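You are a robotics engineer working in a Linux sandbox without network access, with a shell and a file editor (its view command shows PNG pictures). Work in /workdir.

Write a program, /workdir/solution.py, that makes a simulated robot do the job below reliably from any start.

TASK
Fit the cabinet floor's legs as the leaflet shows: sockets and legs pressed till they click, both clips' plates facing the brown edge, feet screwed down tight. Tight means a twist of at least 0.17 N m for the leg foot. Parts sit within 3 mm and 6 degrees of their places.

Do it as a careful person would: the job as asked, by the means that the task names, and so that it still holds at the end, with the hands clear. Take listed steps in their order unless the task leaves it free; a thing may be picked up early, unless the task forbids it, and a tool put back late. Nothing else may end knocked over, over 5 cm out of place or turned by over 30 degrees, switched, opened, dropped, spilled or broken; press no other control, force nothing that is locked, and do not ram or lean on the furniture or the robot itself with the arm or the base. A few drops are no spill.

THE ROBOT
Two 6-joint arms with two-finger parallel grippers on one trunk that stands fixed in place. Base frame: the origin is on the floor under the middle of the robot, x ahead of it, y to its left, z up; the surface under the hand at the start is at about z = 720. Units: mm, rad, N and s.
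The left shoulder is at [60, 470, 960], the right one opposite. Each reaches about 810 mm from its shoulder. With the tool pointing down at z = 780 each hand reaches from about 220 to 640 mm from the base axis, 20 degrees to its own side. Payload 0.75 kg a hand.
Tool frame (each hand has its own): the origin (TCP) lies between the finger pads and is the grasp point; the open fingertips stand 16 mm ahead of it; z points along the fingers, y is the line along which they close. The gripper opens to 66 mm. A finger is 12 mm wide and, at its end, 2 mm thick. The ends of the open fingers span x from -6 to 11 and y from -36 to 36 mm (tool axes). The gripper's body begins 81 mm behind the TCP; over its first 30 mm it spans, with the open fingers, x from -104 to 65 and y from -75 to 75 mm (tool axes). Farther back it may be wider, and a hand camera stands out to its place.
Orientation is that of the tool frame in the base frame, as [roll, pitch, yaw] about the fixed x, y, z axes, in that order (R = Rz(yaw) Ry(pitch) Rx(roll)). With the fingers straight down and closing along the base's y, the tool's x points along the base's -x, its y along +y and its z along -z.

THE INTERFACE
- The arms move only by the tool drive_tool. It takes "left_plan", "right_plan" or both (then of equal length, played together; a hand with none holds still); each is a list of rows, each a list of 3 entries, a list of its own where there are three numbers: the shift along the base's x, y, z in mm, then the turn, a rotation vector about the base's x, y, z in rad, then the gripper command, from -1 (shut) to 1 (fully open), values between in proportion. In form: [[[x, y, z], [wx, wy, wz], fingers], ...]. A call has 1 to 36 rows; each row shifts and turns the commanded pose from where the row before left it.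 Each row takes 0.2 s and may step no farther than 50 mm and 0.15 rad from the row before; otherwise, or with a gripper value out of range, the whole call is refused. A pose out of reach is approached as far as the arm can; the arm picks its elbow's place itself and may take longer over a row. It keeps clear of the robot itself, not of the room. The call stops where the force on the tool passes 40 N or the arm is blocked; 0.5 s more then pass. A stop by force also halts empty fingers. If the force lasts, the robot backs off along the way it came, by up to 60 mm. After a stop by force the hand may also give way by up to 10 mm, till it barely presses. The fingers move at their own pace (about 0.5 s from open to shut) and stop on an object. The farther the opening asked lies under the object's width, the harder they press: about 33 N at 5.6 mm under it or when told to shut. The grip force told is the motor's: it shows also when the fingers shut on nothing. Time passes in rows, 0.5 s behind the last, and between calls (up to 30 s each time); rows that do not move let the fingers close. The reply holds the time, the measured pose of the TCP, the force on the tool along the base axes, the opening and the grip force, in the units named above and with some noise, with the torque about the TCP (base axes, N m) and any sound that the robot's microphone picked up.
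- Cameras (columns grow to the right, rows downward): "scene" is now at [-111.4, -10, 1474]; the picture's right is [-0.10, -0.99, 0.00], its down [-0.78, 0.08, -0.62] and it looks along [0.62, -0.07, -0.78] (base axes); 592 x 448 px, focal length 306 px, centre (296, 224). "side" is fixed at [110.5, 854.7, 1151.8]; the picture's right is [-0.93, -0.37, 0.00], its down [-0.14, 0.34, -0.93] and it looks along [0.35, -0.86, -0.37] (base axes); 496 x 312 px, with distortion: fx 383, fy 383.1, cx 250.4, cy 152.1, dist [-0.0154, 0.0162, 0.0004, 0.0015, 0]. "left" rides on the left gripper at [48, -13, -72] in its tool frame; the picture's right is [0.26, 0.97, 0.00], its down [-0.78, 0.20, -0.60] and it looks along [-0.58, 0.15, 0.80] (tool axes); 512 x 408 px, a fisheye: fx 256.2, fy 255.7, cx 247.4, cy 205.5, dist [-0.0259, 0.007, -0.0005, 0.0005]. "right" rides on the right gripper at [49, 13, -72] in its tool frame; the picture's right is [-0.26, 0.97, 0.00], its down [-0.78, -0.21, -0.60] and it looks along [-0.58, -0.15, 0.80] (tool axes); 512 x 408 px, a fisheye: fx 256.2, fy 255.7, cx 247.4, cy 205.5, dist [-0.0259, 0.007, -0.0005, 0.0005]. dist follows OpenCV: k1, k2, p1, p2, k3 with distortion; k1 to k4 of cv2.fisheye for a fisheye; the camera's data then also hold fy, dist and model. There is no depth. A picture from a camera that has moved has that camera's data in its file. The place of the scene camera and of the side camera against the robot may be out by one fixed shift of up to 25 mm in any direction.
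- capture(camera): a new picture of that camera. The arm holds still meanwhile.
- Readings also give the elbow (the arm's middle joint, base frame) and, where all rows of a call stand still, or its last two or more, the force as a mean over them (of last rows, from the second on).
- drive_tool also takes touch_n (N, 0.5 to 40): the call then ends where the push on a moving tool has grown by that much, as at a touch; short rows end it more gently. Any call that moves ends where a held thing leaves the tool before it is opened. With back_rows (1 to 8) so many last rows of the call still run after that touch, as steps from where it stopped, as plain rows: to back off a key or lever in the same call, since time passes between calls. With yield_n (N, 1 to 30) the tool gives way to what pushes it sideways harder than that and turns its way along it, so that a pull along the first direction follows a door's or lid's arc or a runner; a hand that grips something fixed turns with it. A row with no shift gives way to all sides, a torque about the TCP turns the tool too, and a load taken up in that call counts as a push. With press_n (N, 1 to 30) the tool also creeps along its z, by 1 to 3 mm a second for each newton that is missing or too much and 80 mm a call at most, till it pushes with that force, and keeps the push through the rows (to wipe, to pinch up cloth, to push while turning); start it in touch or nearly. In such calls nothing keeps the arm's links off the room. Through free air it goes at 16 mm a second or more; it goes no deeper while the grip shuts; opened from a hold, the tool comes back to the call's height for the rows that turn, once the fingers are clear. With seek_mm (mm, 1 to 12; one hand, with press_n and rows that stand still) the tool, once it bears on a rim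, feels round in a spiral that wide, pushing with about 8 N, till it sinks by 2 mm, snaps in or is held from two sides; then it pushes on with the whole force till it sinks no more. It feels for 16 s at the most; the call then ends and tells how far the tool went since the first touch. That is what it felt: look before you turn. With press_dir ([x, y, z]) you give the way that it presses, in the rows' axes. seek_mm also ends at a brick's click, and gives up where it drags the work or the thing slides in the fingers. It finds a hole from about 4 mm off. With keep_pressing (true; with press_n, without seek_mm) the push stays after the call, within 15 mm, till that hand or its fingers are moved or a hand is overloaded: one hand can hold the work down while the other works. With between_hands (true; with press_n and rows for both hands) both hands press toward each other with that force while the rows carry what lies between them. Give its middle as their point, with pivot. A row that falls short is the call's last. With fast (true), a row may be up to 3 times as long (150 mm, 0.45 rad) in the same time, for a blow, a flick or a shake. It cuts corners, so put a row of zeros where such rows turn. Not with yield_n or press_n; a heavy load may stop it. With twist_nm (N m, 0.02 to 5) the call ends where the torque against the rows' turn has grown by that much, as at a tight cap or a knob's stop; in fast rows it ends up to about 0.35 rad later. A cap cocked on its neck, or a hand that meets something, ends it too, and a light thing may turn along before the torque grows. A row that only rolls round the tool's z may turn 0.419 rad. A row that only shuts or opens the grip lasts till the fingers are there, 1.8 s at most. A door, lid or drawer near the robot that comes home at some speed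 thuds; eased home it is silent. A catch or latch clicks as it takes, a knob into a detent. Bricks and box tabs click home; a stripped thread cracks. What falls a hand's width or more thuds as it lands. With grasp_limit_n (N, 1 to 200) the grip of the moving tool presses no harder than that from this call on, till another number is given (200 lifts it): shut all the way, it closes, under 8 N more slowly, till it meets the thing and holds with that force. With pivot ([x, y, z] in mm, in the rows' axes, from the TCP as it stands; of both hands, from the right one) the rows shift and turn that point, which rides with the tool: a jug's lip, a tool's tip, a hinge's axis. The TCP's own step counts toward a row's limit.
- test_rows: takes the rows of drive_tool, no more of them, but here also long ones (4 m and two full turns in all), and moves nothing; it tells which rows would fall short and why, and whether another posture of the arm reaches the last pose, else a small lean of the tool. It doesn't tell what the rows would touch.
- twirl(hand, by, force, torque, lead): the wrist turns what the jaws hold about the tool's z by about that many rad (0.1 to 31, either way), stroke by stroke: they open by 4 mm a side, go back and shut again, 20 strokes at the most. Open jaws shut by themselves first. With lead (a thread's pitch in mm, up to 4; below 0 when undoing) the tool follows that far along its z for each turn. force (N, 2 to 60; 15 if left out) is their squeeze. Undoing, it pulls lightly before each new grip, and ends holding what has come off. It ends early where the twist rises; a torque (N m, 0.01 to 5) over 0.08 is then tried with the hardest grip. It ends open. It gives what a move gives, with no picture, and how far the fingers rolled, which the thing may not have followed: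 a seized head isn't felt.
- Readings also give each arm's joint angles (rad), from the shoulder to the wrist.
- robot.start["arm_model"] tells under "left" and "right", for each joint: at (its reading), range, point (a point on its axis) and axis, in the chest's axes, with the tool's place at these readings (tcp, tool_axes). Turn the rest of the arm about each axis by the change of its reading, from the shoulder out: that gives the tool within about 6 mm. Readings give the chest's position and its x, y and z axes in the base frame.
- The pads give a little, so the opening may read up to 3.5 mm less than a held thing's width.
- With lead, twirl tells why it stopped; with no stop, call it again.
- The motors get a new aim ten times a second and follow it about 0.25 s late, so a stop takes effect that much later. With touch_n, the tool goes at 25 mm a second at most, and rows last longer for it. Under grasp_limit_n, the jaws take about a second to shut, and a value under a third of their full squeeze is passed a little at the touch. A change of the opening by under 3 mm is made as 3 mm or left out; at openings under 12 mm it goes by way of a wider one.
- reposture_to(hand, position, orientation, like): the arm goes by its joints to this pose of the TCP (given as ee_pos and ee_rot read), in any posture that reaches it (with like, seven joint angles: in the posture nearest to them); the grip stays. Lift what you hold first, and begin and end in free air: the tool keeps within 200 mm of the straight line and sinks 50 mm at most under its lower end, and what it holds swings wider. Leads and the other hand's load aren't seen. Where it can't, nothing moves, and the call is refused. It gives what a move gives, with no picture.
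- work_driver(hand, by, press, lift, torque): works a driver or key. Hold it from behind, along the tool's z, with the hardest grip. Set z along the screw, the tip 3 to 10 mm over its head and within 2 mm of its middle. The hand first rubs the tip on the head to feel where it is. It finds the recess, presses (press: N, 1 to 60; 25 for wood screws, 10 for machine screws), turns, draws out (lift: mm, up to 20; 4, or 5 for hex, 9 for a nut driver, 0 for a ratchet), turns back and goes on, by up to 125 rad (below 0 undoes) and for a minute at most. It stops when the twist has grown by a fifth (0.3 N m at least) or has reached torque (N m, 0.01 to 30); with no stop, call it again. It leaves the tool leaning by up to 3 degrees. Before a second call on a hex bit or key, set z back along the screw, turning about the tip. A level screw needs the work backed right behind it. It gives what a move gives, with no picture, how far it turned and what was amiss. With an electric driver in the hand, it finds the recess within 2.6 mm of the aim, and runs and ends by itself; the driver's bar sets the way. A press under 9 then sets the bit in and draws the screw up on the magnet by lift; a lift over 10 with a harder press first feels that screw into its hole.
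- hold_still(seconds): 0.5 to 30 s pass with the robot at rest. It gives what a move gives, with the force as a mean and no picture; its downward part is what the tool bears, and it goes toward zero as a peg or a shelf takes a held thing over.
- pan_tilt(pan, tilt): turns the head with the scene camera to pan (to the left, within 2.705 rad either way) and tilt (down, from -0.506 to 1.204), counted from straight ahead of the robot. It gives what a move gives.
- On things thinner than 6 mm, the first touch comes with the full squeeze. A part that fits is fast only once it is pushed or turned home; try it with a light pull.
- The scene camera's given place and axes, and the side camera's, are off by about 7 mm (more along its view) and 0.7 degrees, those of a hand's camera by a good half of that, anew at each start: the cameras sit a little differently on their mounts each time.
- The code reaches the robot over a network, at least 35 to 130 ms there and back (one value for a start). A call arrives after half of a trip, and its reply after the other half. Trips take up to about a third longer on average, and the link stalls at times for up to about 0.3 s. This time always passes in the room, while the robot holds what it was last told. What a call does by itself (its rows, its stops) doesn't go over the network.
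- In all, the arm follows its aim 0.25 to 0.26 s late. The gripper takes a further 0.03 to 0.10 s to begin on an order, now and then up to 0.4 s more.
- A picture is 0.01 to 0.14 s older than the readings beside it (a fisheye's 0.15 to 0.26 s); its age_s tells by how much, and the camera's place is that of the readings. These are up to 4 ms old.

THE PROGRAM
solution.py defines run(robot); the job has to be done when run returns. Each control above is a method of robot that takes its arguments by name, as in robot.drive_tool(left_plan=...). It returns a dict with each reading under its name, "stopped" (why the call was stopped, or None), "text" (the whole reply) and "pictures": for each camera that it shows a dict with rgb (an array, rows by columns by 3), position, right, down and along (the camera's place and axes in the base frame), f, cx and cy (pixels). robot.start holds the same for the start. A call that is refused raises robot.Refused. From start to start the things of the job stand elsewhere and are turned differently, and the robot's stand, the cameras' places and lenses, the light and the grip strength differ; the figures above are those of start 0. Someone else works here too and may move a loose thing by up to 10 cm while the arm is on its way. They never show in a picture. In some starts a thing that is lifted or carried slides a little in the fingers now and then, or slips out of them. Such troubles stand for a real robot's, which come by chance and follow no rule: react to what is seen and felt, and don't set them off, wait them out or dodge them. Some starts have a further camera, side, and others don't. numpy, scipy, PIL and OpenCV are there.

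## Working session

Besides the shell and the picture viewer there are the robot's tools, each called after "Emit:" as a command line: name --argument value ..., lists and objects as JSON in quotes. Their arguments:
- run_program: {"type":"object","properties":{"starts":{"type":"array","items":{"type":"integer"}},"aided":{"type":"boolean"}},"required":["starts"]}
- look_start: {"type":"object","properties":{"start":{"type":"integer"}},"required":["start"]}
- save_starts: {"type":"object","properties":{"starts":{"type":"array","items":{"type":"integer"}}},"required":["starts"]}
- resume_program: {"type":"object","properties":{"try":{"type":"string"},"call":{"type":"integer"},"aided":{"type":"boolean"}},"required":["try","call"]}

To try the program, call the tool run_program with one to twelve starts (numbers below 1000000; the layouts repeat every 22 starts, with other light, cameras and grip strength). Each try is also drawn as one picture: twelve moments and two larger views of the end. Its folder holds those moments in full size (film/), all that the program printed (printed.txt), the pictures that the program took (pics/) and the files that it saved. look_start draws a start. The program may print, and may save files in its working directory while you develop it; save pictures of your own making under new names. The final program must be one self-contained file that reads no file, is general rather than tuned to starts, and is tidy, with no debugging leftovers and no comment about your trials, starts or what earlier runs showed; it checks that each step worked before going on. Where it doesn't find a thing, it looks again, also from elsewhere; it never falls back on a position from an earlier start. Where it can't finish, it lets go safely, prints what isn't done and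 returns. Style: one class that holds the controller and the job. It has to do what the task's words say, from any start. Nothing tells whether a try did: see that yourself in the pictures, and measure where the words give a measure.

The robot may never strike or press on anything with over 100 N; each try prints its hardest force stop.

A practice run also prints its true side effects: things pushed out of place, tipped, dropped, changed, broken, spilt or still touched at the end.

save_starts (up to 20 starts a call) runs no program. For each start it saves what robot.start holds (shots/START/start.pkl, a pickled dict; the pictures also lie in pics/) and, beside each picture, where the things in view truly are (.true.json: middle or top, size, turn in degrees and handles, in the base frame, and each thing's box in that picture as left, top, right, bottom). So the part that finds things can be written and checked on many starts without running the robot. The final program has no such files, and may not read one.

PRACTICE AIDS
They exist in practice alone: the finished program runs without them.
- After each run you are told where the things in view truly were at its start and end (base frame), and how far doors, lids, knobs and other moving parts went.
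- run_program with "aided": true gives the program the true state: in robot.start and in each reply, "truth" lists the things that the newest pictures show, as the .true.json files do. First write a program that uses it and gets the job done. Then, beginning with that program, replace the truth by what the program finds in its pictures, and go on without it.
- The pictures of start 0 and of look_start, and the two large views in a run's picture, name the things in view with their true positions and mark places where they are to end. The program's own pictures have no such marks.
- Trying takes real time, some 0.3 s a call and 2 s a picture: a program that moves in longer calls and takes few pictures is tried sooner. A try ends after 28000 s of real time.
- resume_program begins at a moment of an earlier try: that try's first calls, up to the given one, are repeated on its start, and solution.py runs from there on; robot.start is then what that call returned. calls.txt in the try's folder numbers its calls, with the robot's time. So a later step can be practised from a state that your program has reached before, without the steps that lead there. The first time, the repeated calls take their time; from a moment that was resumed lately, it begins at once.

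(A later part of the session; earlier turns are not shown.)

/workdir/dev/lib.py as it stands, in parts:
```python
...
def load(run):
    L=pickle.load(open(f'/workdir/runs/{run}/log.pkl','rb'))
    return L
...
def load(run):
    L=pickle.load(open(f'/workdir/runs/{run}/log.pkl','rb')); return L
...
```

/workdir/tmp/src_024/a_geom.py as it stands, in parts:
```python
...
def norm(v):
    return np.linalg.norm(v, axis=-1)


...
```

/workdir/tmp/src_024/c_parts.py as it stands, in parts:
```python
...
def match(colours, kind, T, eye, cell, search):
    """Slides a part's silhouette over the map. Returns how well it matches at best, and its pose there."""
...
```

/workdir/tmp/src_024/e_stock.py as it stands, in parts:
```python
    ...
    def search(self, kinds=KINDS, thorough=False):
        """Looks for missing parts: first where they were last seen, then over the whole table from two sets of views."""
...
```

```bash
cd /workdir; cat src/b_vision.py
```

```text
# ---------------------------------------------------------------- shapes

def tube(radius, low, high, bore=0., at=(0, 0), gap=0.):
    """A round solid along z; gap is half the angle of a slot that opens toward +x."""
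    return Record(radius=radius, low=low, high=high, bore=bore, centre=np.array([*at, 0.]), gap=gap)


def block(low, high):
    return Record(radius=0, low=np.array(low, float), high=np.array(high, float))


def first_hit(solids, origin, rays):
    """The distance along each ray to the solids, inf where it misses them."""
    nearest = np.full(len(rays), np.inf)
    rays = np.where(np.abs(rays) < 1e-9, 1e-9, rays)
    for s in solids:
        if not s.radius:
            a, b = (s.low + 0.05 - origin) / rays, (s.high - 0.05 - origin) / rays
            enter, leave = np.minimum(a, b).max(1), np.maximum(a, b).min(1)
        else:
            o, d = (origin - s.centre)[..., :2], rays[:, :2]
            square = (d * d).sum(1)
            middle = -(d * o).sum(1) / square
            miss = (o * o).sum(-1) / square - middle ** 2
            half = np.sqrt(np.maximum((s.radius - 0.05) ** 2 / square - miss, 0))
            a, b = (s.low + 0.05 - origin[..., 2]) / rays[:, 2], (s.high - 0.05 - origin[..., 2]) / rays[:, 2]
            enter, leave = np.maximum(middle - half, np.minimum(a, b)), np.minimum(middle + half, np.maximum(a, b))
            if s.bore:
                half = np.sqrt(np.maximum((s.bore + 0.05) ** 2 / square - miss, 0))
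                for _ in range(2):
                    at = o + d * enter[:, None]
                    in_slot = at[:, 0] > np.cos(s.gap) * norm(at)
                    through = (np.abs(np.maximum(enter, 0) - middle) < half) | (in_slot & (enter < middle - half))
                    enter = np.where(through, middle + half + 1e-6, np.where(in_slot, np.inf, enter))
                    enter = np.minimum(enter, 1e6)
        nearest = np.where((enter < leave) & (enter > 0), np.minimum(nearest, enter), nearest)
    return nearest


def edge_points(solids, eye, spacing):
    """Points and tangents along all edges of the solids, with the round sides' limbs from the eye."""
    points, tangents = [], []

    def line(a, b):
        n = max(1, round(norm(b - a) / spacing))
        points.append(a + np.outer((np.arange(n) + 0.5) / n, b - a))
        tangents.append(np.tile(unit(b - a), (n, 1)))

    for s in solids:
        if not s.radius:
            for corner in np.ndindex(2, 2, 2):
                start = np.where(corner, s.high, s.low)
                for axis in np.flatnonzero(np.array(corner) == 0):
                    line(start, np.where(np.arange(3) == axis, s.high, start))
            continue
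        for radius in filter(None, (s.radius, s.bore)):
            n = max(10, round(2 * (np.pi - s.gap) * radius / spacing))
            a = s.gap + (np.arange(n) + 0.5) / n * 2 * (np.pi - s.gap)
            for z in (s.low, s.high):
                points.append(s.centre + np.c_[radius * np.cos(a), radius * np.sin(a), np.full(n, z)])
                tangents.append(np.c_[-np.sin(a), np.cos(a), np.zeros(n)])
            offset = (eye - s.centre)[:2]
            angles = [s.gap, -s.gap] if s.gap else []
            if norm(offset) > radius and (radius == s.radius or s.gap):
                limbs = wrap(heading_of(offset) + np.array([1, -1]) * np.arccos(radius / norm(offset)))
                angles += list(limbs[np.abs(limbs) > s.gap])
            for a in angles:
                foot = s.centre + radius * np.array([np.cos(a), np.sin(a), 0])
                line(foot + s.low * Z, foot + s.high * Z)
    return np.concatenate(points), np.concatenate(tangents)


def outline(shape, eye):
    """The edges seen from the eye: points, directions across them, and tints.

    Where an edge bounds the shape, the direction points away from it and the tint is the mix of colours
    that rises that way. Inner edges have no tint.
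    """
    points, tangents = edge_points(shape.solids, eye, shape.spacing)
    rays = unit(points - eye)
    seen = first_hit(shape.solids, eye, rays) > norm(points - eye) - 0.8
    points, across = points[seen], unit(np.cross(tangents[seen], rays[seen]))
    plus, minus = (np.isinf(first_hit(shape.solids, eye, unit(points + 0.5 * s * across - eye))) for s in (1, -1))
    across[minus] *= -1
    return points, across, np.outer(plus != minus, shape.tint)


# ---------------------------------------------------------------- pictures

def make_view(picture):
    axes = Rotation.from_matrix(np.column_stack([picture[k] for k in ('right', 'down', 'along')])).as_matrix()
    rgb = cv2.GaussianBlur(np.asarray(picture['rgb'], np.float32), (0, 0), 0.6)
    view = Record(rgb=rgb, T=pose(picture['position'], axes), fisheye=picture.get('model') == 'fisheye',
                  focal=np.array([picture['f'], picture.get('fy', picture['f'])]),
                  centre=np.array([picture['cx'], picture['cy']]), dist=picture.get('dist', [0, 0, 0, 0]),
                  clear=np.zeros(rgb.shape[:2], np.uint8))
    view.clear[3:-3, 3:-3] = 1
    if view.fisheye:
        rows, columns = np.indices(view.clear.shape)
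        view.clear[np.hypot(columns - view.centre[0], rows - view.centre[1]) > 1.03 * view.focal[0]] = 0
    return view


def lens_gain(view, angle):
    return 1 + sum(k * angle ** (2 * i + 2) for i, k in enumerate(view.dist[:4]))


def project(view, points):
    local = (points - view.T[:3, 3]) @ view.T[:3, :3]
    off_axis = norm(local[..., :2]) + 1e-9
    if view.fisheye:
        angle = np.minimum(np.arctan2(off_axis, local[..., 2]), 1.5)
        radius = angle * lens_gain(view, angle)
    else:
        radius = off_axis / np.maximum(local[..., 2], 1e-3)
    return local[..., :2] * (radius / off_axis)[..., None] * view.focal + view.centre


def rays_through(view, pixels):
    plane = (np.asarray(pixels, float) - view.centre) / view.focal
    radius = norm(plane) + 1e-9
    angle = radius if view.fisheye else np.arctan(radius)
    for _ in range(5 * view.fisheye):
        angle = radius / lens_gain(view, angle)
    local = np.concatenate([plane * (np.sin(angle) / radius)[..., None], np.cos(angle)[..., None]], -1)
    return local @ view.T[:3, :3].T


def on_level(view, pixels, z):
    rays = rays_through(view, pixels)
    return view.T[:3, 3] + rays * ((z - view.T[2, 3]) / np.minimum(rays[..., 2], -1e-3))[..., None]


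def sample(image, pixels, method=cv2.INTER_LINEAR):
    grid = np.asarray(pixels, np.float32)
    if not grid.size:
        return np.zeros(grid.shape[:-1] + image.shape[2:], image.dtype)
    values = cv2.remap(image, grid.reshape(len(grid), -1, 2), None, method)
    return values.reshape(grid.shape[:-1] + image.shape[2:])


def is_clear(view, pixels):
    return sample(view.clear, pixels, cv2.INTER_NEAREST) > 0


def find_edges(view, points, across, tints, reach):
    """Searches across each expected edge. Returns what the pose fit needs of those in plain view."""
    pixels = project(view, points)
    slopes = np.stack([(project(view, points + 0.1 * axis) - pixels) * 10 for axis in np.eye(3)], -1)
    along = np.einsum('nij,nj->ni', slopes, np.cross(across, unit(points - view.T[:3, 3])))
    normals = unit(along[:, ::-1] * [1, -1])
    normals *= np.sign(np.einsum('ni,nij,nj->n', normals, slopes, across))[:, None]
    shown = is_clear(view, pixels + 2 * normals) & is_clear(view, pixels - 2 * normals)
    points, pixels, slopes, normals, tints = (a[shown] for a in (points, pixels, slopes, normals, tints))
    bounding = tints.any(1)
    steps = np.arange(-reach - 1.5, reach + 1.6, 0.5)
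    places = pixels[:, None] + steps[:, None] * normals[:, None]
    profile = sample(view.rgb, places)
    change = profile[:, 4:] - profile[:, :-4]
    rise = np.where(bounding[:, None], np.einsum('nsc,nc->ns', change, tints), norm(change) / 1.7)
    before, here, after, steps = rise[:, :-2], rise[:, 1:-1], rise[:, 2:], steps[3:-3]
    strength = np.maximum(here - 2, 0) / (np.abs(here) + np.where(bounding, 18, 8)[:, None])
    strength *= (here >= before) & (here > after) & is_clear(view, places[:, 3:-3])
    best = np.arange(len(points)), (strength * np.exp(-0.7 * (steps / reach) ** 2)).argmax(1)
    curve = np.minimum(before[best] - 2 * here[best] + after[best], -1e-3)
    offsets = steps[best[1]] + 0.25 * np.clip((before[best] - after[best]) / curve, -1, 1)
    return Record(points=points, pixels=pixels, normals=normals, offsets=offsets, strength=strength[best],
                  bounding=bounding, slopes=np.einsum('ni,nij->nj', normals, slopes))


def fit_pose(views, shape, start, spread, reaches=(8, 5, 3, 2, 2), expected=None):
    """Refines a shape's pose by its edges in the views.

    spread says how far the pose may lie from the expected one: six deviations, or a covariance.
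    The result holds the pose, its information matrix and the share of the edges that was found.
    """
    expected = start if expected is None else expected
    prior = np.diag(np.asarray(spread, float) ** -2) if np.ndim(spread) == 1 else np.linalg.inv(spread)
    T = start
    for reach in reaches:
        found = []
        for view in views:
            points, across, tints = shape.outline(shape, apply(inverse(T), view.T[:3, 3]))
            found.append(find_edges(view, apply(T, points), across @ T[:3, :3].T, tints, reach))
        e = Record(**{key: np.concatenate([vars(f)[key] for f in found]) for key in vars(found[0])})
        jacobian = np.c_[e.slopes, np.cross(e.points - T[:3, 3], e.slopes)]
        trust = np.where(e.bounding, 1, 0.4)
        step, drift = np.zeros(6), difference(T, expected)
        for scale in np.linspace(reach, max(0.25 * reach, 0.5), 5):
            misfit = e.offsets - jacobian @ step
            weights = trust * e.strength / (1 + (misfit / scale) ** 2) ** 2 / max(scale, 0.7) ** 2
            information = jacobian.T @ (jacobian * weights[:, None])
            step = np.linalg.solve(information + prior, jacobian.T @ (weights * e.offsets) - prior @ drift)
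        T = nudged(T, step)
    agrees = np.minimum(2 * e.strength, 1) * np.exp(-0.5 * (e.offsets - jacobian @ step) ** 2)
    return Record(T=T, information=information, edges=e, agrees=agrees, count=len(agrees),
                  score=(trust * agrees).sum() / (trust.sum() + 3))


# ---------------------------------------------------------------- the floor and the fingers

FLOOR_HALF, FLOOR_THICKNESS, BROWN_EDGE = np.array([112.25, 190.]), 18., 9.5
HOLES = np.array([[x, y, 0] for x in (-68.35, 67.95) for y in (139.65, -139.65)])
PEG_OFFSET, HOLE_RADIUS = 16., 4.8
WHITE_TINT = (0.4, 0, -1.2)


def floor_outline(shape, eye):
    """The edges of the floor's white face, its holes and the parts fitted to it; the brown edge is toward -x."""
    points, tangents = edge_points([block([*-FLOOR_HALF, 0], [*FLOOR_HALF, 1e-3])], eye, 5)
    keep = (points[:, 2] == 0) & (tangents[:, 2] < 0.5)
    points, tangents = points[keep], tangents[keep]
    outward = np.abs(tangents[:, [1, 0, 2]]) * np.sign(points)
    white_side_shows = (((eye - points) * outward).sum(1) > 0) & (outward[:, 0] >= 0)
    points[white_side_shows, 2] = -FLOOR_THICKNESS
    a = np.arange(14) * np.pi / 7
    ring = np.c_[np.cos(a), np.sin(a), 0 * a]
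    holes = [hole + side * PEG_OFFSET * Y + HOLE_RADIUS * ring for hole in HOLES for side in (1, -1)]
    points, outward = np.concatenate([points] + holes), np.concatenate([outward] + [-ring] * len(holes))
    across = unit(np.cross(np.cross(outward, Z), points - eye))
    across *= np.sign((across * outward).sum(1) + 1e-9)[:, None]
    pieces = [(points, across, np.tile(WHITE_TINT, (len(points), 1)))]
    for kind, T in shape.fitted:
        points, across, tints = outline(kind, apply(inverse(T), eye))
        keep = tints.any(1) & (apply(T, points)[:, 2] > -0.5)
        keep[::2] &= norm(T[:3, 3] - eye) < 170
        pieces.append((apply(T, points[keep]), across[keep] @ T[:3, :3].T, tints[keep]))
    points, across, tints = (np.concatenate(a) for a in zip(*pieces))
    seen = np.ones(len(points), bool)
    for kind, T in shape.fitted:
        seen &= first_hit(kind.solids, apply(inverse(T), eye), unit(points - eye) @ T[:3, :3]) > norm(points - eye) - 1
    return points[seen], across[seen], tints[seen]


def floor_shape(fitted=()):
    return Record(outline=floor_outline, fitted=fitted)


def finger_outline(shape, eye):
    """The straight edges of both fingertips, in the tool's frame."""
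    points, across = [], []
    for side in (1, -1):
        y, mirror = shape.opening / 2, np.array([1, side, 1])
        for a, b, outward, n in (((-0.9, y, 15.5), (8.9, y, 15.5), Z, 5),
                                 ((-0.9, y, 15.5), (-17.3, y + 4.6, -29.5), -X - Y, 16),
                                 ((8.9, y + 2.1, 15.5), (15.9, y + 17.3, -19.5), X + Y, 16)):
            a, b = a * mirror, b * mirror
            line = a + np.outer(np.linspace(0.12, 0.88, n), b - a)
            normal = unit(np.cross(b - a, line - eye))
            points.append(line)
            across.append(normal * np.sign(normal @ (outward * mirror))[:, None])
    points = np.concatenate(points)
    return points, np.concatenate(across), np.tile((0.5, 0.5, 0), (len(points), 1))


def finger_hulls(opening, side):
    """Convex pieces that hide what one finger hides from the hand's camera, in the tool's frame."""
    tip = [(-1.4, -0.3, 16), (9.4, -0.3, 16), (9.4, 2.5, 16), (-1.4, 2.5, 16)]
    waist = [(-14.5, 3.3, -20), (16.4, -0.3, -20), (16.4, 18, -20)]
    root = [(-36, 9, -80), (22, -0.3, -80), (22, 30, -80)]
    boss = [(x, y, z) for y in (8, 33) for x, z in ((12, -23), (21, -30), (24, -40), (24, -80))]
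    return [(np.array(piece) + opening / 2 * Y) * [1, side, 1] for piece in (tip + waist, waist + root, boss)]


def hide(view, corners):
    """Marks the picture of a convex body as not to be used."""
    between = corners[:, None, None] + np.linspace(0, 0.5, 4)[:, None] * (corners[None] - corners[:, None])[:, :, None]
    hull = cv2.convexHull(np.round(project(view, between.reshape(-1, 3))).astype(np.int32))
    cv2.fillConvexPoly(view.clear, hull, 0)


def whiteness(view):
    """A map that is high on the floor's white face, whatever the camera's colour cast."""
    blueness = np.log((view.rgb[..., 2] + 8) / (view.rgb[..., 0] + 8))
    bright = view.rgb[..., 2] / np.percentile(view.rgb[..., 2][view.clear > 0], 97)
    white = np.median(blueness[(bright > 0.85) & (view.clear > 0)])
    return (np.clip(1.6 - (white - blueness) / 0.13, 0, 1) * np.clip(bright / 0.2 - 1.5, 0, 1)).astype(np.float32)


def white_of(view, floor):
    """The camera's colour cast, as the logarithm of the colour that it gives the floor's white face."""
    pixels = project(view, apply(floor, np.c_[np.argwhere(np.ones((11, 19))) * 20 - [100, 180], np.zeros(209)]))
    tones = np.log(sample(view.rgb, pixels[is_clear(view, pixels)]) + 8)
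    return np.median(tones - tones[:, 1:2], 0)


def search_floor(view, around, extent, angles):
    """The floor's rough pose: where a white rectangle of its size best matches the picture."""
    cell, border = 4., 5
    half = np.round(FLOOR_HALF / cell).astype(int)
    template = np.pad(np.ones(2 * half + 1, np.float32), border, constant_values=-3)
    cells = half + border + int(extent / cell)
    grid = np.pad(np.moveaxis(np.indices(2 * cells + 1), 0, -1) - cells, ((0, 0), (0, 0), (0, 1))) * cell
    white, best = (2 * whiteness(view) - 1) * view.clear, (-np.inf, None)
    for angle in angles:
        frame = around @ spun(angle)
        match = cv2.matchTemplate(sample(white, project(view, apply(frame, grid))), template, cv2.TM_CCORR)
        at = np.array(np.unravel_index(match.argmax(), match.shape))
        if match.max() > best[0]:
            best = match.max(), frame @ pose(grid[tuple(at + half + border)])
    return best[1]
```

```bash
cd /workdir; cat dev/s1.py; cat > dev/w3.py <<'EOF'
# feet: believed depth after each sink against the true height and offset of the foot
import pickle,re,sys,glob,numpy as np
for d in sorted(glob.glob('/workdir/runs/%s_start*'%sys.argv[1])):
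    L=pickle.load(open(d+'/log.pkl','rb')); on=False; out=[]
    for line in open(d+'/out.txt'):
        m=re.match(r'\[(\d+)\] (.*)',line)
        if not m: continue
        i,t=int(m[1]),m[2]
        if t.startswith('=='): on=t.startswith('== foot'); hole=t.split()[2]
        if on and t.strip().startswith('sink'):
            v=[float(x) for x in re.findall(r'-?\d+\.?\d*',t)]
            o=L[i][2]; arm='left' if 'left_plan' in L[i][1] else 'right'
            f=min((x for x in o['truth'] if 'foot' in x['name']),key=lambda x:np.linalg.norm(np.subtract(x['centre'],o[arm+'_ee_pos'])))
            legs=[x for x in o['truth'] if x['name']=='cabinet leg']; l=min(legs,key=lambda x:np.linalg.norm(np.subtract(x['centre'],f['centre'])))
            out.append('%s:%.1f/%g(%g)F%.0f'%(hole,-v[3],f['centre'][2]-l['centre'][2],round(np.linalg.norm(np.subtract(f['centre'],l['centre'])[:2])),v[6]))
        if on and t.strip().startswith('inserted'): out.append('|')
    print(d[-7:],' '.join(out))
EOF
python3 dev/w3.py 024; python3 dev/w3.py 021
```

```text
import sys,re
run=sys.argv[1]; kinds=sys.argv[2]
for s in sys.argv[3:]:
    cur=None; line=''
    for l in open(f'/workdir/runs/{run}_start{s}/out.txt'):
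        m=re.match(r'\[(\d+)\]\s+(.*)',l)
        if not m: continue
        i,t=m.groups(); t=re.sub(r'\s+',' ',t).replace('[ ','[').replace(' ]',']')
        if t.startswith('=='): cur=t.split()[1:3]
        if not cur or cur[0] not in kinds: continue
        v=lambda k=0:[float(x) for x in re.findall(r'\[([^\]]*)\]',t)[k].split()]
        if t.startswith('insert '): print(f'S{s} [{i}]',*cur,t[7:])
        if t.startswith('home'): line='   [%s] n%s (%.1f %.1f %.1f)'%(i,t.split()[1],*v())
        if t.startswith('sink'): line+=' > (%.1f %.1f %.1f)F%.0f'%(*v(),v(1)[2])
        if t.startswith('seek'): line+=' SEEK (%.1f %.1f %.1f)'%tuple(v())
        if t.startswith('push 0') and line or t.startswith('inserted') and line: print(line,'IN' if t.startswith('ins') else ''); line=''
        if t.startswith('push') and 'snap' in t: print('      snap',t.split()[1])
        if t.startswith('push 34') and 'snap' not in t: print('      NOSNAP',t)
start11 3:3.4/48(0)F6 | 1:3.2/49(1)F2 | 2:3.0/49(0)F5 | 0:2.3/50(1)F1 0:4.2/49(1)F5 |
start13 3:3.2/49(1)F2 | 1:4.6/49(0)F6 | 2:4.0/48(0)F6 | 0:4.0/49(1)F2 |
start14 3:3.7/49(1)F7 | 1:3.1/49(0)F7 | 2:3.2/48(0)F6 |
start15 3:2.0/49(1)F9 3:2.1/49(1)F8 3:1.9/49(1)F10 3:1.7/49(0)F5 3:1.6/49(1)F9 3:1.7/49(1)F12 3:1.8/49(1)F3 3:2.0/49(1)F8 3:2.1/49(2)F12 3:2.0/49(0)F6 3:2.1/49(1)F6 3:2.5/49(1)F11 | 1:4.7/49(1)F5 | 2:2.9/49(0)F8 | 0:1.9/49(0)F12 0:1.8/49(0)F15 0:1.9/49(1)F19 0:1.7/49(0)F9 0:1.9/49(1)F15 0:1.9/49(1)F18 0:2.1/49(1)F10 0:2.1/49(1)F13 0:2.0/49(1)F19 0:1.6/49(0)F9 0:1.8/49(1)F15 0:1.9/49(1)F18 0:1.9/49(0)F9 0:2.1/49(0)F14 0:2.3/49(1)F18 0:2.0/49(0)F9 0:2.3/49(1)F15 0:2.4/49(1)F19 |
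start16 3:3.2/49(1)F3 | 1:3.3/48(0)F7 | 2:-0.1/51(2)F5 2:0.2/51(2)F5 2:1.4/49(0)F4 2:1.8/49(1)F10 2:1.8/49(1)F10 2:2.3/49(1)F5 2:2.4/49(0)F6 2:2.7/49(1)F13 | 0:4.1/48(0)F6 |
start17 3:3.2/48(0)F4 | 1:1.6/50(1)F1 1:3.9/49(0)F6 | 2:2.9/49(1)F3 | 0:4.7/49(0)F3 |
start18 3:3.4/49(0)F4 | 1:3.6/48(1)F7 | 2:2.1/49(0)F6 2:2.2/49(0)F8 2:2.5/49(1)F11 | 0:2.8/49(1)F4 |
start19 3:3.2/48(0)F2 | 1:2.9/49(1)F7 | 2:2.9/48(1)F4 | 0:1.3/51(3)F8 0:3.5/49(1)F9 |
start20 3:-1.3/53(5)F6 3:-1.1/53(6)F6 3:2.6/49(0)F4 | 3:5.0/70(32)F2 | 3:-3.5/45(2)F9 3:-3.8/46(3)F12 3:-5.5/45(1)F15 3:-4.5/45(2)F13 3:-4.6/45(4)F13 3:1.3/45(4)F8 3:1.9/44(4)F11 3:2.4/45(5)F12 | 3:-8.8/71(7)F2 3:-6.4/70(1)F22 3:-8.3/71(2)F28 3:-6.6/71(0)F24 3:-7.3/71(0)F29 3:-6.0/71(0)F26 | 3:-6.2/70(5)F3 3:-17.6/70(8)F23 3:-19.0/70(11)F2 3:-19.5/70(13)F3 3:-19.6/70(16)F3 3:-17.1/69(8)F3 | 1:-1.2/53(4)F7 1:-0.9/54(4)F8 1:3.1/49(1)F5 | 2:2.8/51(2)F2 | 3:4.6/38(1)F2 |
start21 3:2.9/49(0)F3 | 1:3.1/49(0)F5 | 2:3.2/48(0)F4 | 0:3.4/48(1)F4 |
start23 3:3.1/49(0)F4 | 1:4.7/49(0)F6 | 2:3.2/48(1)F6 | 0:3.2/49(1)F6 |
_start8 3:2.8/49(1)F7 | 1:3.4/49(0)F8 | 2:0.1/51(1)F3 2:2.6/49(1)F9 |
_start0 3:3.6/49(1)F9 | 1:4.1/49(1)F4 | 2:3.3/48(0)F4 | 0:3.4/49(1)F3 |
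start10 
start12 
start14 
_start2 
_start3 3:2.7/49(0)F3 | 1:4.2/48(0)F4 | 2:2.9/49(1)F9 |
_start4 3:2.4/49(0)F5 3:2.5/49(1)F6 3:2.6/49(1)F12 | 1:3.6/48(0)F7 | 2:2.1/50(1)F0 2:3.4/49(1)F6 | 0:3.6/49(1)F2 |
_start5 
_start6 
_start7 
_start8 
_start9 
```

```bash
cd /workdir; python3 - <<'EOF'
import re,glob,numpy as np,pickle
E=[];S=[];FC=[]
for d in sorted(glob.glob('runs/024_start*')):
    L=pickle.load(open(d+'/log.pkl','rb'))
    for l in open(d+'/out.txt'):
        if d.endswith('20') and int(re.match(r'\[(\d+)',l)[1] if l[0]=='[' else 0)>575: break
        m=re.match(r'\[(\d+)\]   home (\d+) \[([^\]]*)\] (\S+)',l)
        if m:
            i,n=int(m[1]),int(m[2]); v=np.array(m[3].split(),float); arm='left' if 'left_plan' in L[i][1] else 'right'
            P=np.array([L[j][2][arm+'_ee_pos'] for j in range(i-n+1,i+1)])-L[i][2][arm+'_ee_pos']+v
            E.append((np.linalg.norm(v),np.linalg.norm(P,axis=1).max(),np.degrees(L[i][2][arm+'_joint angles'][3]),n,d[-7:],i))
        m=re.search(r'foot height (\S+) score (\S+)',l)
        if m: S.append(float(m[2]))
        m=re.search(r'  floor (\S+) (\d+)',l)
        if m: FC.append((float(m[1]),int(m[2])))
A=np.array([e[:4] for e in E]); print(len(A),np.percentile(A[:,0],[50,90,99,100]),np.percentile(A[:,1],[50,90,99,100]))
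for lo,hi in ((0,31),(31,34),(34,37),(37,41),(41,50),(50,70),(70,200)):
    m=(A[:,2]>=lo)&(A[:,2]<hi)
    if m.any(): print(lo,hi,m.sum(),'final',np.percentile(A[m,0],[50,90,100]).round(1),'worst',np.percentile(A[m,1],[50,90,100]).round(1),'n',A[m,3].mean().round(1))
for e in E:
    if e[0]>3 or e[1]>9: print('%.1f %.1f el %.0f n%d'%e[:4],*e[4:])
print('foot scores',np.percentile(S,[0,1,5,50]))
FC=np.array(FC); print('floor count',np.percentile(FC[:,1],[0,1,5,10,50]),'score',np.percentile(FC[:,0],[0,1,5,10,50]))
EOF
```

```text
531 [ 0.74572113  1.39542108  3.55518237 34.5044287 ] [ 2.55812431  5.29604569 10.32153104 43.3462755 ]
0 31 3 final [ 0.4 27.7 34.5] worst [12.4 37.2 43.3] n 4.0
31 34 11 final [1.3 3.  8.3] worst [4.3 7.4 8.3] n 4.0
34 37 27 final [0.9 2.5 5.1] worst [ 3.6  7.4 10.7] n 4.1
37 41 51 final [0.9 1.6 3.6] worst [3.  4.9 8.2] n 3.6
41 50 26 final [0.8 2.  3.7] worst [ 2.9  6.7 13.8] n 3.5
50 70 166 final [0.7 1.3 3.9] worst [2.9 6.  9.6] n 3.4
70 200 247 final [0.7 1.3 3. ] worst [2.2 4.2 8.3] n 3.2
5.1 5.1 el 35 n5 start11 638
1.4 10.6 el 35 n3 start11 688
3.6 5.8 el 38 n5 start14 440
3.5 3.5 el 38 n5 start14 459
0.6 10.7 el 37 n4 start14 468
3.5 6.0 el 61 n7 start15 433
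0.7 9.6 el 63 n3 start16 530
1.3 13.6 el 41 n3 start17 1006
3.5 3.5 el 50 n7 start19 552
3.0 3.0 el 41 n5 start19 631
3.9 3.9 el 54 n5 start19 682
3.7 3.7 el 45 n5 start19 774
0.4 12.4 el 30 n5 start20 572
1.1 13.8 el 47 n4 start21 643
1.3 9.3 el 54 n4 start23 615
8.3 8.3 el 32 n5 _start8 700
34.5 43.3 el 21 n5 _start8 712
foot scores [0.34  0.368 0.49  0.75 ]
floor count [ 15.   19.   22.   62.6 206. ] score [0.53 0.6  0.66 0.69 0.79]
```

```bash
cd /workdir; grep -n "SETBACK" runs/024_start*/out.txt runs/021_start*/out.txt | grep -v start20 | cut -c1-160 | head -40; cat tmp/ed.py
```

```text
runs/024_start14/out.txt:11:[81] SETBACK the socket slipped out of the fingers
runs/024_start19/out.txt:120:[259] SETBACK the leg slipped out of the fingers
runs/024_start19/out.txt:186:[350] SETBACK the leg slipped out of the fingers
runs/024_start8/out.txt:158:[305] SETBACK the leg slipped out of the fingers
runs/024_start8/out.txt:393:[713] SETBACK the foot is not where it should be
runs/021_start12/out.txt:91:[202] SETBACK the right arm was stopped on its way
runs/021_start12/out.txt:95:[204] SETBACK the right arm was stopped on its way
runs/021_start12/out.txt:99:[206] SETBACK the right arm was stopped on its way
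runs/021_start12/out.txt:103:[208] SETBACK the right arm was stopped on its way
runs/021_start12/out.txt:107:[210] SETBACK the right arm was stopped on its way
runs/021_start14/out.txt:124:[262] SETBACK the socket slipped out of the fingers
runs/021_start14/out.txt:166:[331] SETBACK the left arm was stopped on its way
runs/021_start14/out.txt:170:[334] SETBACK the left arm was stopped on its way
runs/021_start5/out.txt:103:[218] SETBACK the left arm was stopped on its way
runs/021_start5/out.txt:108:[226] SETBACK the left arm was stopped on its way
runs/021_start5/out.txt:113:[234] SETBACK the left arm was stopped on its way
runs/021_start5/out.txt:118:[242] SETBACK the left arm was stopped on its way
runs/021_start5/out.txt:123:[250] SETBACK the left arm was stopped on its way
runs/021_start5/out.txt:128:[258] SETBACK the left arm was stopped on its way
runs/021_start5/out.txt:133:[266] SETBACK the left arm was stopped on its way
runs/021_start5/out.txt:138:[274] SETBACK the left arm was stopped on its way
runs/021_start5/out.txt:143:[282] SETBACK the left arm was stopped on its way
runs/021_start9/out.txt:101:[233] SETBACK the leg slipped out of the fingers
def sub(p,a,b,n=1):
    p='/workdir/'+p; s=open(p).read(); assert s.count(a)>=1,(p,a); assert n==0 or s.count(a)==n,(p,a,s.count(a)); open(p,'w').write(s.replace(a,b))
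```

```bash
cd /workdir; for a in "024_start14 81" "024_start19 259" "024_start19 350" "024_start8 305" "021_start14 262" "021_start9 233"; do set -- $a; echo "== $a"; awk -F'[][]' -v n=$2 '$2>=n-9 && $2<=n+12' runs/$1/out.txt | grep -v "floor\|hold" | cut -c1-170; python3 - $1 $2 <<'EOF'
import pickle,sys
L=pickle.load(open(f'/workdir/runs/{sys.argv[1]}/log.pkl','rb')); i=int(sys.argv[2]); n,k,o=L[i]; arm='left' if 'left_plan' in k else 'right'
print('   rows',len(k[arm+'_plan']),L[i-1][2][arm+'_ee_pos'],'->',o[arm+'_ee_pos'],o['stopped'],o.get('heard'),o[arm+'_opening'])
EOF
done
```

```text
== 024_start14 81
[75]   pick True score 0.83 [ 0.78  0.11  1.01  0.99 -0.9   0.35] 40.6
[75] == socket 3  real 238 held
[80]   pegs spin -83.0 doubt 1.1 merit 7.7 rival -3.3 score 0.78 True [ 0.5 -1.  -1.2]
[80]   insert head 83 lean 20 strain 0.1
[81] SETBACK the socket slipped out of the fingers
[83] == socket 3  real 263 
[83]   search
[85]   stock +socket(-57 -14 16 t0 h0 q2.1 k0.0)
[85]   searched short 0
[85]   next 1.3s right cost 1.3 socket(-57 -14 16 t0 h0 q2.1 k0.0) lean 20 op 60 -> goal [  68. -140.    7.] tilt 0 tool head 60 lean 20
[92]   pick True score 0.80 [ 0.24 -0.2   0.68  0.19 -0.1   0.  ] 40.6
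[92] == socket 3  real 282 held
   rows 12 [376.5, 44.6, 824.1] -> [472.8, -41.0, 809.2] stopped in row 6 (right hand): the held thing left the tool; the commanded pose is now the measured one None 0.0
== 024_start19 259
[250]   inspect 0.88 True [-0.22 -0.56  0.39  1.03 -1.11  0.2 ]
[250] == leg 3  real 993 
[250]   next 0.5s right cost 1.8 leg(-53 -482 -15 t94 h-138 q2.2 k0.5) lean 55 op 50 -> goal [  68. -140.   43.] tilt 0 tool head 75 lean 55
[258]   pick True score 0.54 [ 0.58  1.8  -2.9  -1.52  1.84 -1.25] 30.4
[258] == leg 3  real 1008 held
[258]   insert head 75 lean 55 strain 0.0
[259] SETBACK the leg slipped out of the fingers
[261] == leg 3  real 1012 
[261]   search
[263]   stock +leg(-64 -497 -14 t93 h37 q2.3 k0.0)
[263]   searched short 0
[263]   next 0.7s right cost 1.7 leg(-64 -497 -14 t93 h37 q2.3 k0.0) lean 60 op 50 -> goal [  68. -140.   43.] tilt 0 tool head 75 lean 60
[263]   examine leg(-64 -497 -14 t93 h37 q2.3 k0.0) 0
[265]   -> leg(-64 -497 -14 t87 h-143 q2.3 k0.3)
[265] == leg 3  real 1023 
[265]   next 0.5s right cost 1.7 leg(-64 -497 -14 t87 h-143 q2.3 k0.3) lean 50 op 50 -> goal [  68. -140.   43.] tilt 0 tool head 75 lean 50
[265]   examine leg(-64 -497 -14 t87 h-143 q2.3 k0.3) 1
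[267]   -> leg(-64 -497 -14 t87 h-143 q2.3 k0.7)
[267] == leg 3  real 1027 
[267]   next 0.5s right cost 1.7 leg(-64 -497 -14 t87 h-143 q2.3 k0.7) lean 50 op 50 -> goal [  68. -140.   43.] tilt 0 tool head 75 lean 50
   rows 30 [438.3, -408.1, 777.8] -> [466.1, -394.5, 811.7] stopped in row 4 (right hand): the held thing left the tool; the commanded pose is now the measured one None 0.0
== 024_start19 350
[342]   -> leg(-122 468 -6 t79 h-102 q2.1 k1.2)
[342] == leg 2  real 1234 
[342]   next 0.5s left cost 0.8 leg(-122 468 -6 t79 h-102 q2.1 k1.2) lean 45 op 50 -> goal [ 68. 140.  43.] tilt 0 tool head 15 lean 45
[344]   stock +foot(-204 327 -5 t91 h2 q0.1 k0.0) ~clip(-170 279 -17 t18 h178 q2.3 k0.0)
[349]   pick True score 0.89 [ 0.69  0.09 -1.12 -2.09  0.37 -0.29] 30.4
[349] == leg 2  real 1247 held
[349]   insert head 15 lean 45 strain 0.0
[350] SETBACK the leg slipped out of the fingers
[352] == leg 2  real 1254 
[352]   examine foot(-204 327 -5 t91 h2 q0.1 k0.0) 0
[354]   stock -foot(-204 327 -5 t91 h2 q0.1 k0.0) +leg(118 356 -4 t89 h-29 q1.7 k0.7)
[354]   -> foot(-204 327 -5 t91 h2 q0.1 k0.0)
[354]   next 3.2s left cost 1.2 leg(118 356 -4 t89 h-29 q1.7 k0.7) lean 100 op 50 -> goal [-65.  40.  16.] tilt 90 tool head 90 lean 10
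[362]   pick True score 0.68 [-2.99  1.26  1.58 -0.28 -0.51 -0.16] 30.4
[362] == leg 2  real 1273 held
[362]   put left cost 0.9 held lean 100 op 0 -> goal [-65.  40.  16.] tilt 90 tool head 75 lean 10
   rows 21 [379.2, 528.9, 796.1] -> [547.9, 314.4, 851.0] stopped in row 17 (left hand): the held thing left the tool; the commanded pose is now the measured one None 0.0
== 024_start8 305
[296]   stock ~clip(-19 274 -13 t2 h-73 q2.4 k0.0)
[296] == leg 2  real 1016 
[296]   next 0.8s left cost 1.0 leg(-64 40 16 t90 h74 q1.9 k1.9) lean 45 op 50 -> goal [ 68. 140.  43.] tilt 0 tool head -0 lean 45
[304]   pick True score 0.91 [-0.43 -1.1  -1.39  1.21 -0.35  0.07] 30.4
[304] == leg 2  real 1033 held
[304]   insert head -0 lean 45 strain 0.0
[305] SETBACK the leg slipped out of the fingers
[307] == leg 2  real 1039 
[307]   search
[310]   stock +leg(-49 15 36 t0 h-0 q1.1 k1.0)
[310]   examine leg(-49 15 36 t0 h-0 q1.1 k1.0) 0
[312]   -> leg(-49 15 36 t0 h-0 q1.1 k1.0)
[312]   examine leg(-49 15 36 t0 h-0 q1.1 k1.0) 1
[314]   stock +foot(-35 39 5 t178 h180 q0.3 k0.0)
[314]   -> leg(-49 15 36 t0 h-0 q1.1 k1.0)
[314]   searched short 0
[314]   next 1.2s left cost 0.0 leg(-49 15 36 t0 h-0 q1.1 k1.0) lean 20 op 50 -> goal [ 68. 140.  43.] tilt 0 tool head -15 lean 20
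   rows 22 [409.6, 3.8, 804.7] -> [422.5, -4.3, 901.4] stopped in row 5 (left hand): the held thing left the tool; the commanded pose is now the measured one None 0.0
== 021_start14 262
[257]   pick True score 0.76 [-0.89  0.51 -1.12  1.54  0.25 -0.  ] 40.9
[257] == socket 0  real 1134 held
[261]   pegs spin -74.0 doubt 4.2 merit 9.9 rival 5.2 score 0.80 True [-0.6  1.6 -0.8]
[262] SETBACK the socket slipped out of the fingers
[266] == socket 0  real 1162 
[266]   search
[269]   stock +socket(-94 -88 15 t23 h-56 q1.3 k0.0)
[269]   searched short 0
[269]   next 0.2s left cost 1.4 socket(-94 -88 15 t23 h-56 q1.3 k0.0) lean 40 op 60 -> goal [-68. 140.   7.] tilt 0 tool head 1 lean 40
== 021_start9 233
[224]   inspect 0.80 [ 0.14  0.07 -0.08  0.72 -0.52  0.04]
[224] == leg 3  real 1087 
[224]   next 0.8s right cost 1.9 leg(147 -261 -4 t89 h-155 q1.8 k1.4) lean 60 op 50 -> goal [  68. -140.   43.] tilt 0 tool head -15 lean 60
[232]   pick True score 0.51 [ 0.73  2.58  1.46 -0.61  1.3  -0.81] 30.4
[232] == leg 3  real 1106 held
[232]   insert head -15 lean 60 strain 0.0
[233] SETBACK the leg slipped out of the fingers
[235] == leg 3  real 1113 
[235]   search
[237]   stock +leg(231 -232 -20 t88 h23 q1.1 k0.5)
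[237]   examine leg(231 -232 -20 t88 h23 q1.1 k0.5) 0
[239]   -> leg(231 -232 -20 t88 h23 q1.1 k0.5)
[239]   examine leg(231 -232 -20 t88 h23 q1.1 k0.5) 1
[241]   -> leg(231 -232 -20 t88 h23 q1.1 k0.5)
[241]   searched short 0
[241]   next 0.4s right cost 2.6 leg(-35 -295 -0 t92 h13 q1.9 k2.8) lean 60 op 50 -> goal [  68. -140.   43.] tilt 0 tool head -15 lean 60
   rows 27 [637.0, -325.4, 782.5] -> [660.0, -322.0, 885.0] stopped in row 5 (right hand): the held thing left the tool; the commanded pose is now the measured one None 0.0Traceback (most recent call last):
  File "<stdin>", line 3, in <module>
KeyError: 'left_ee_pos'
```

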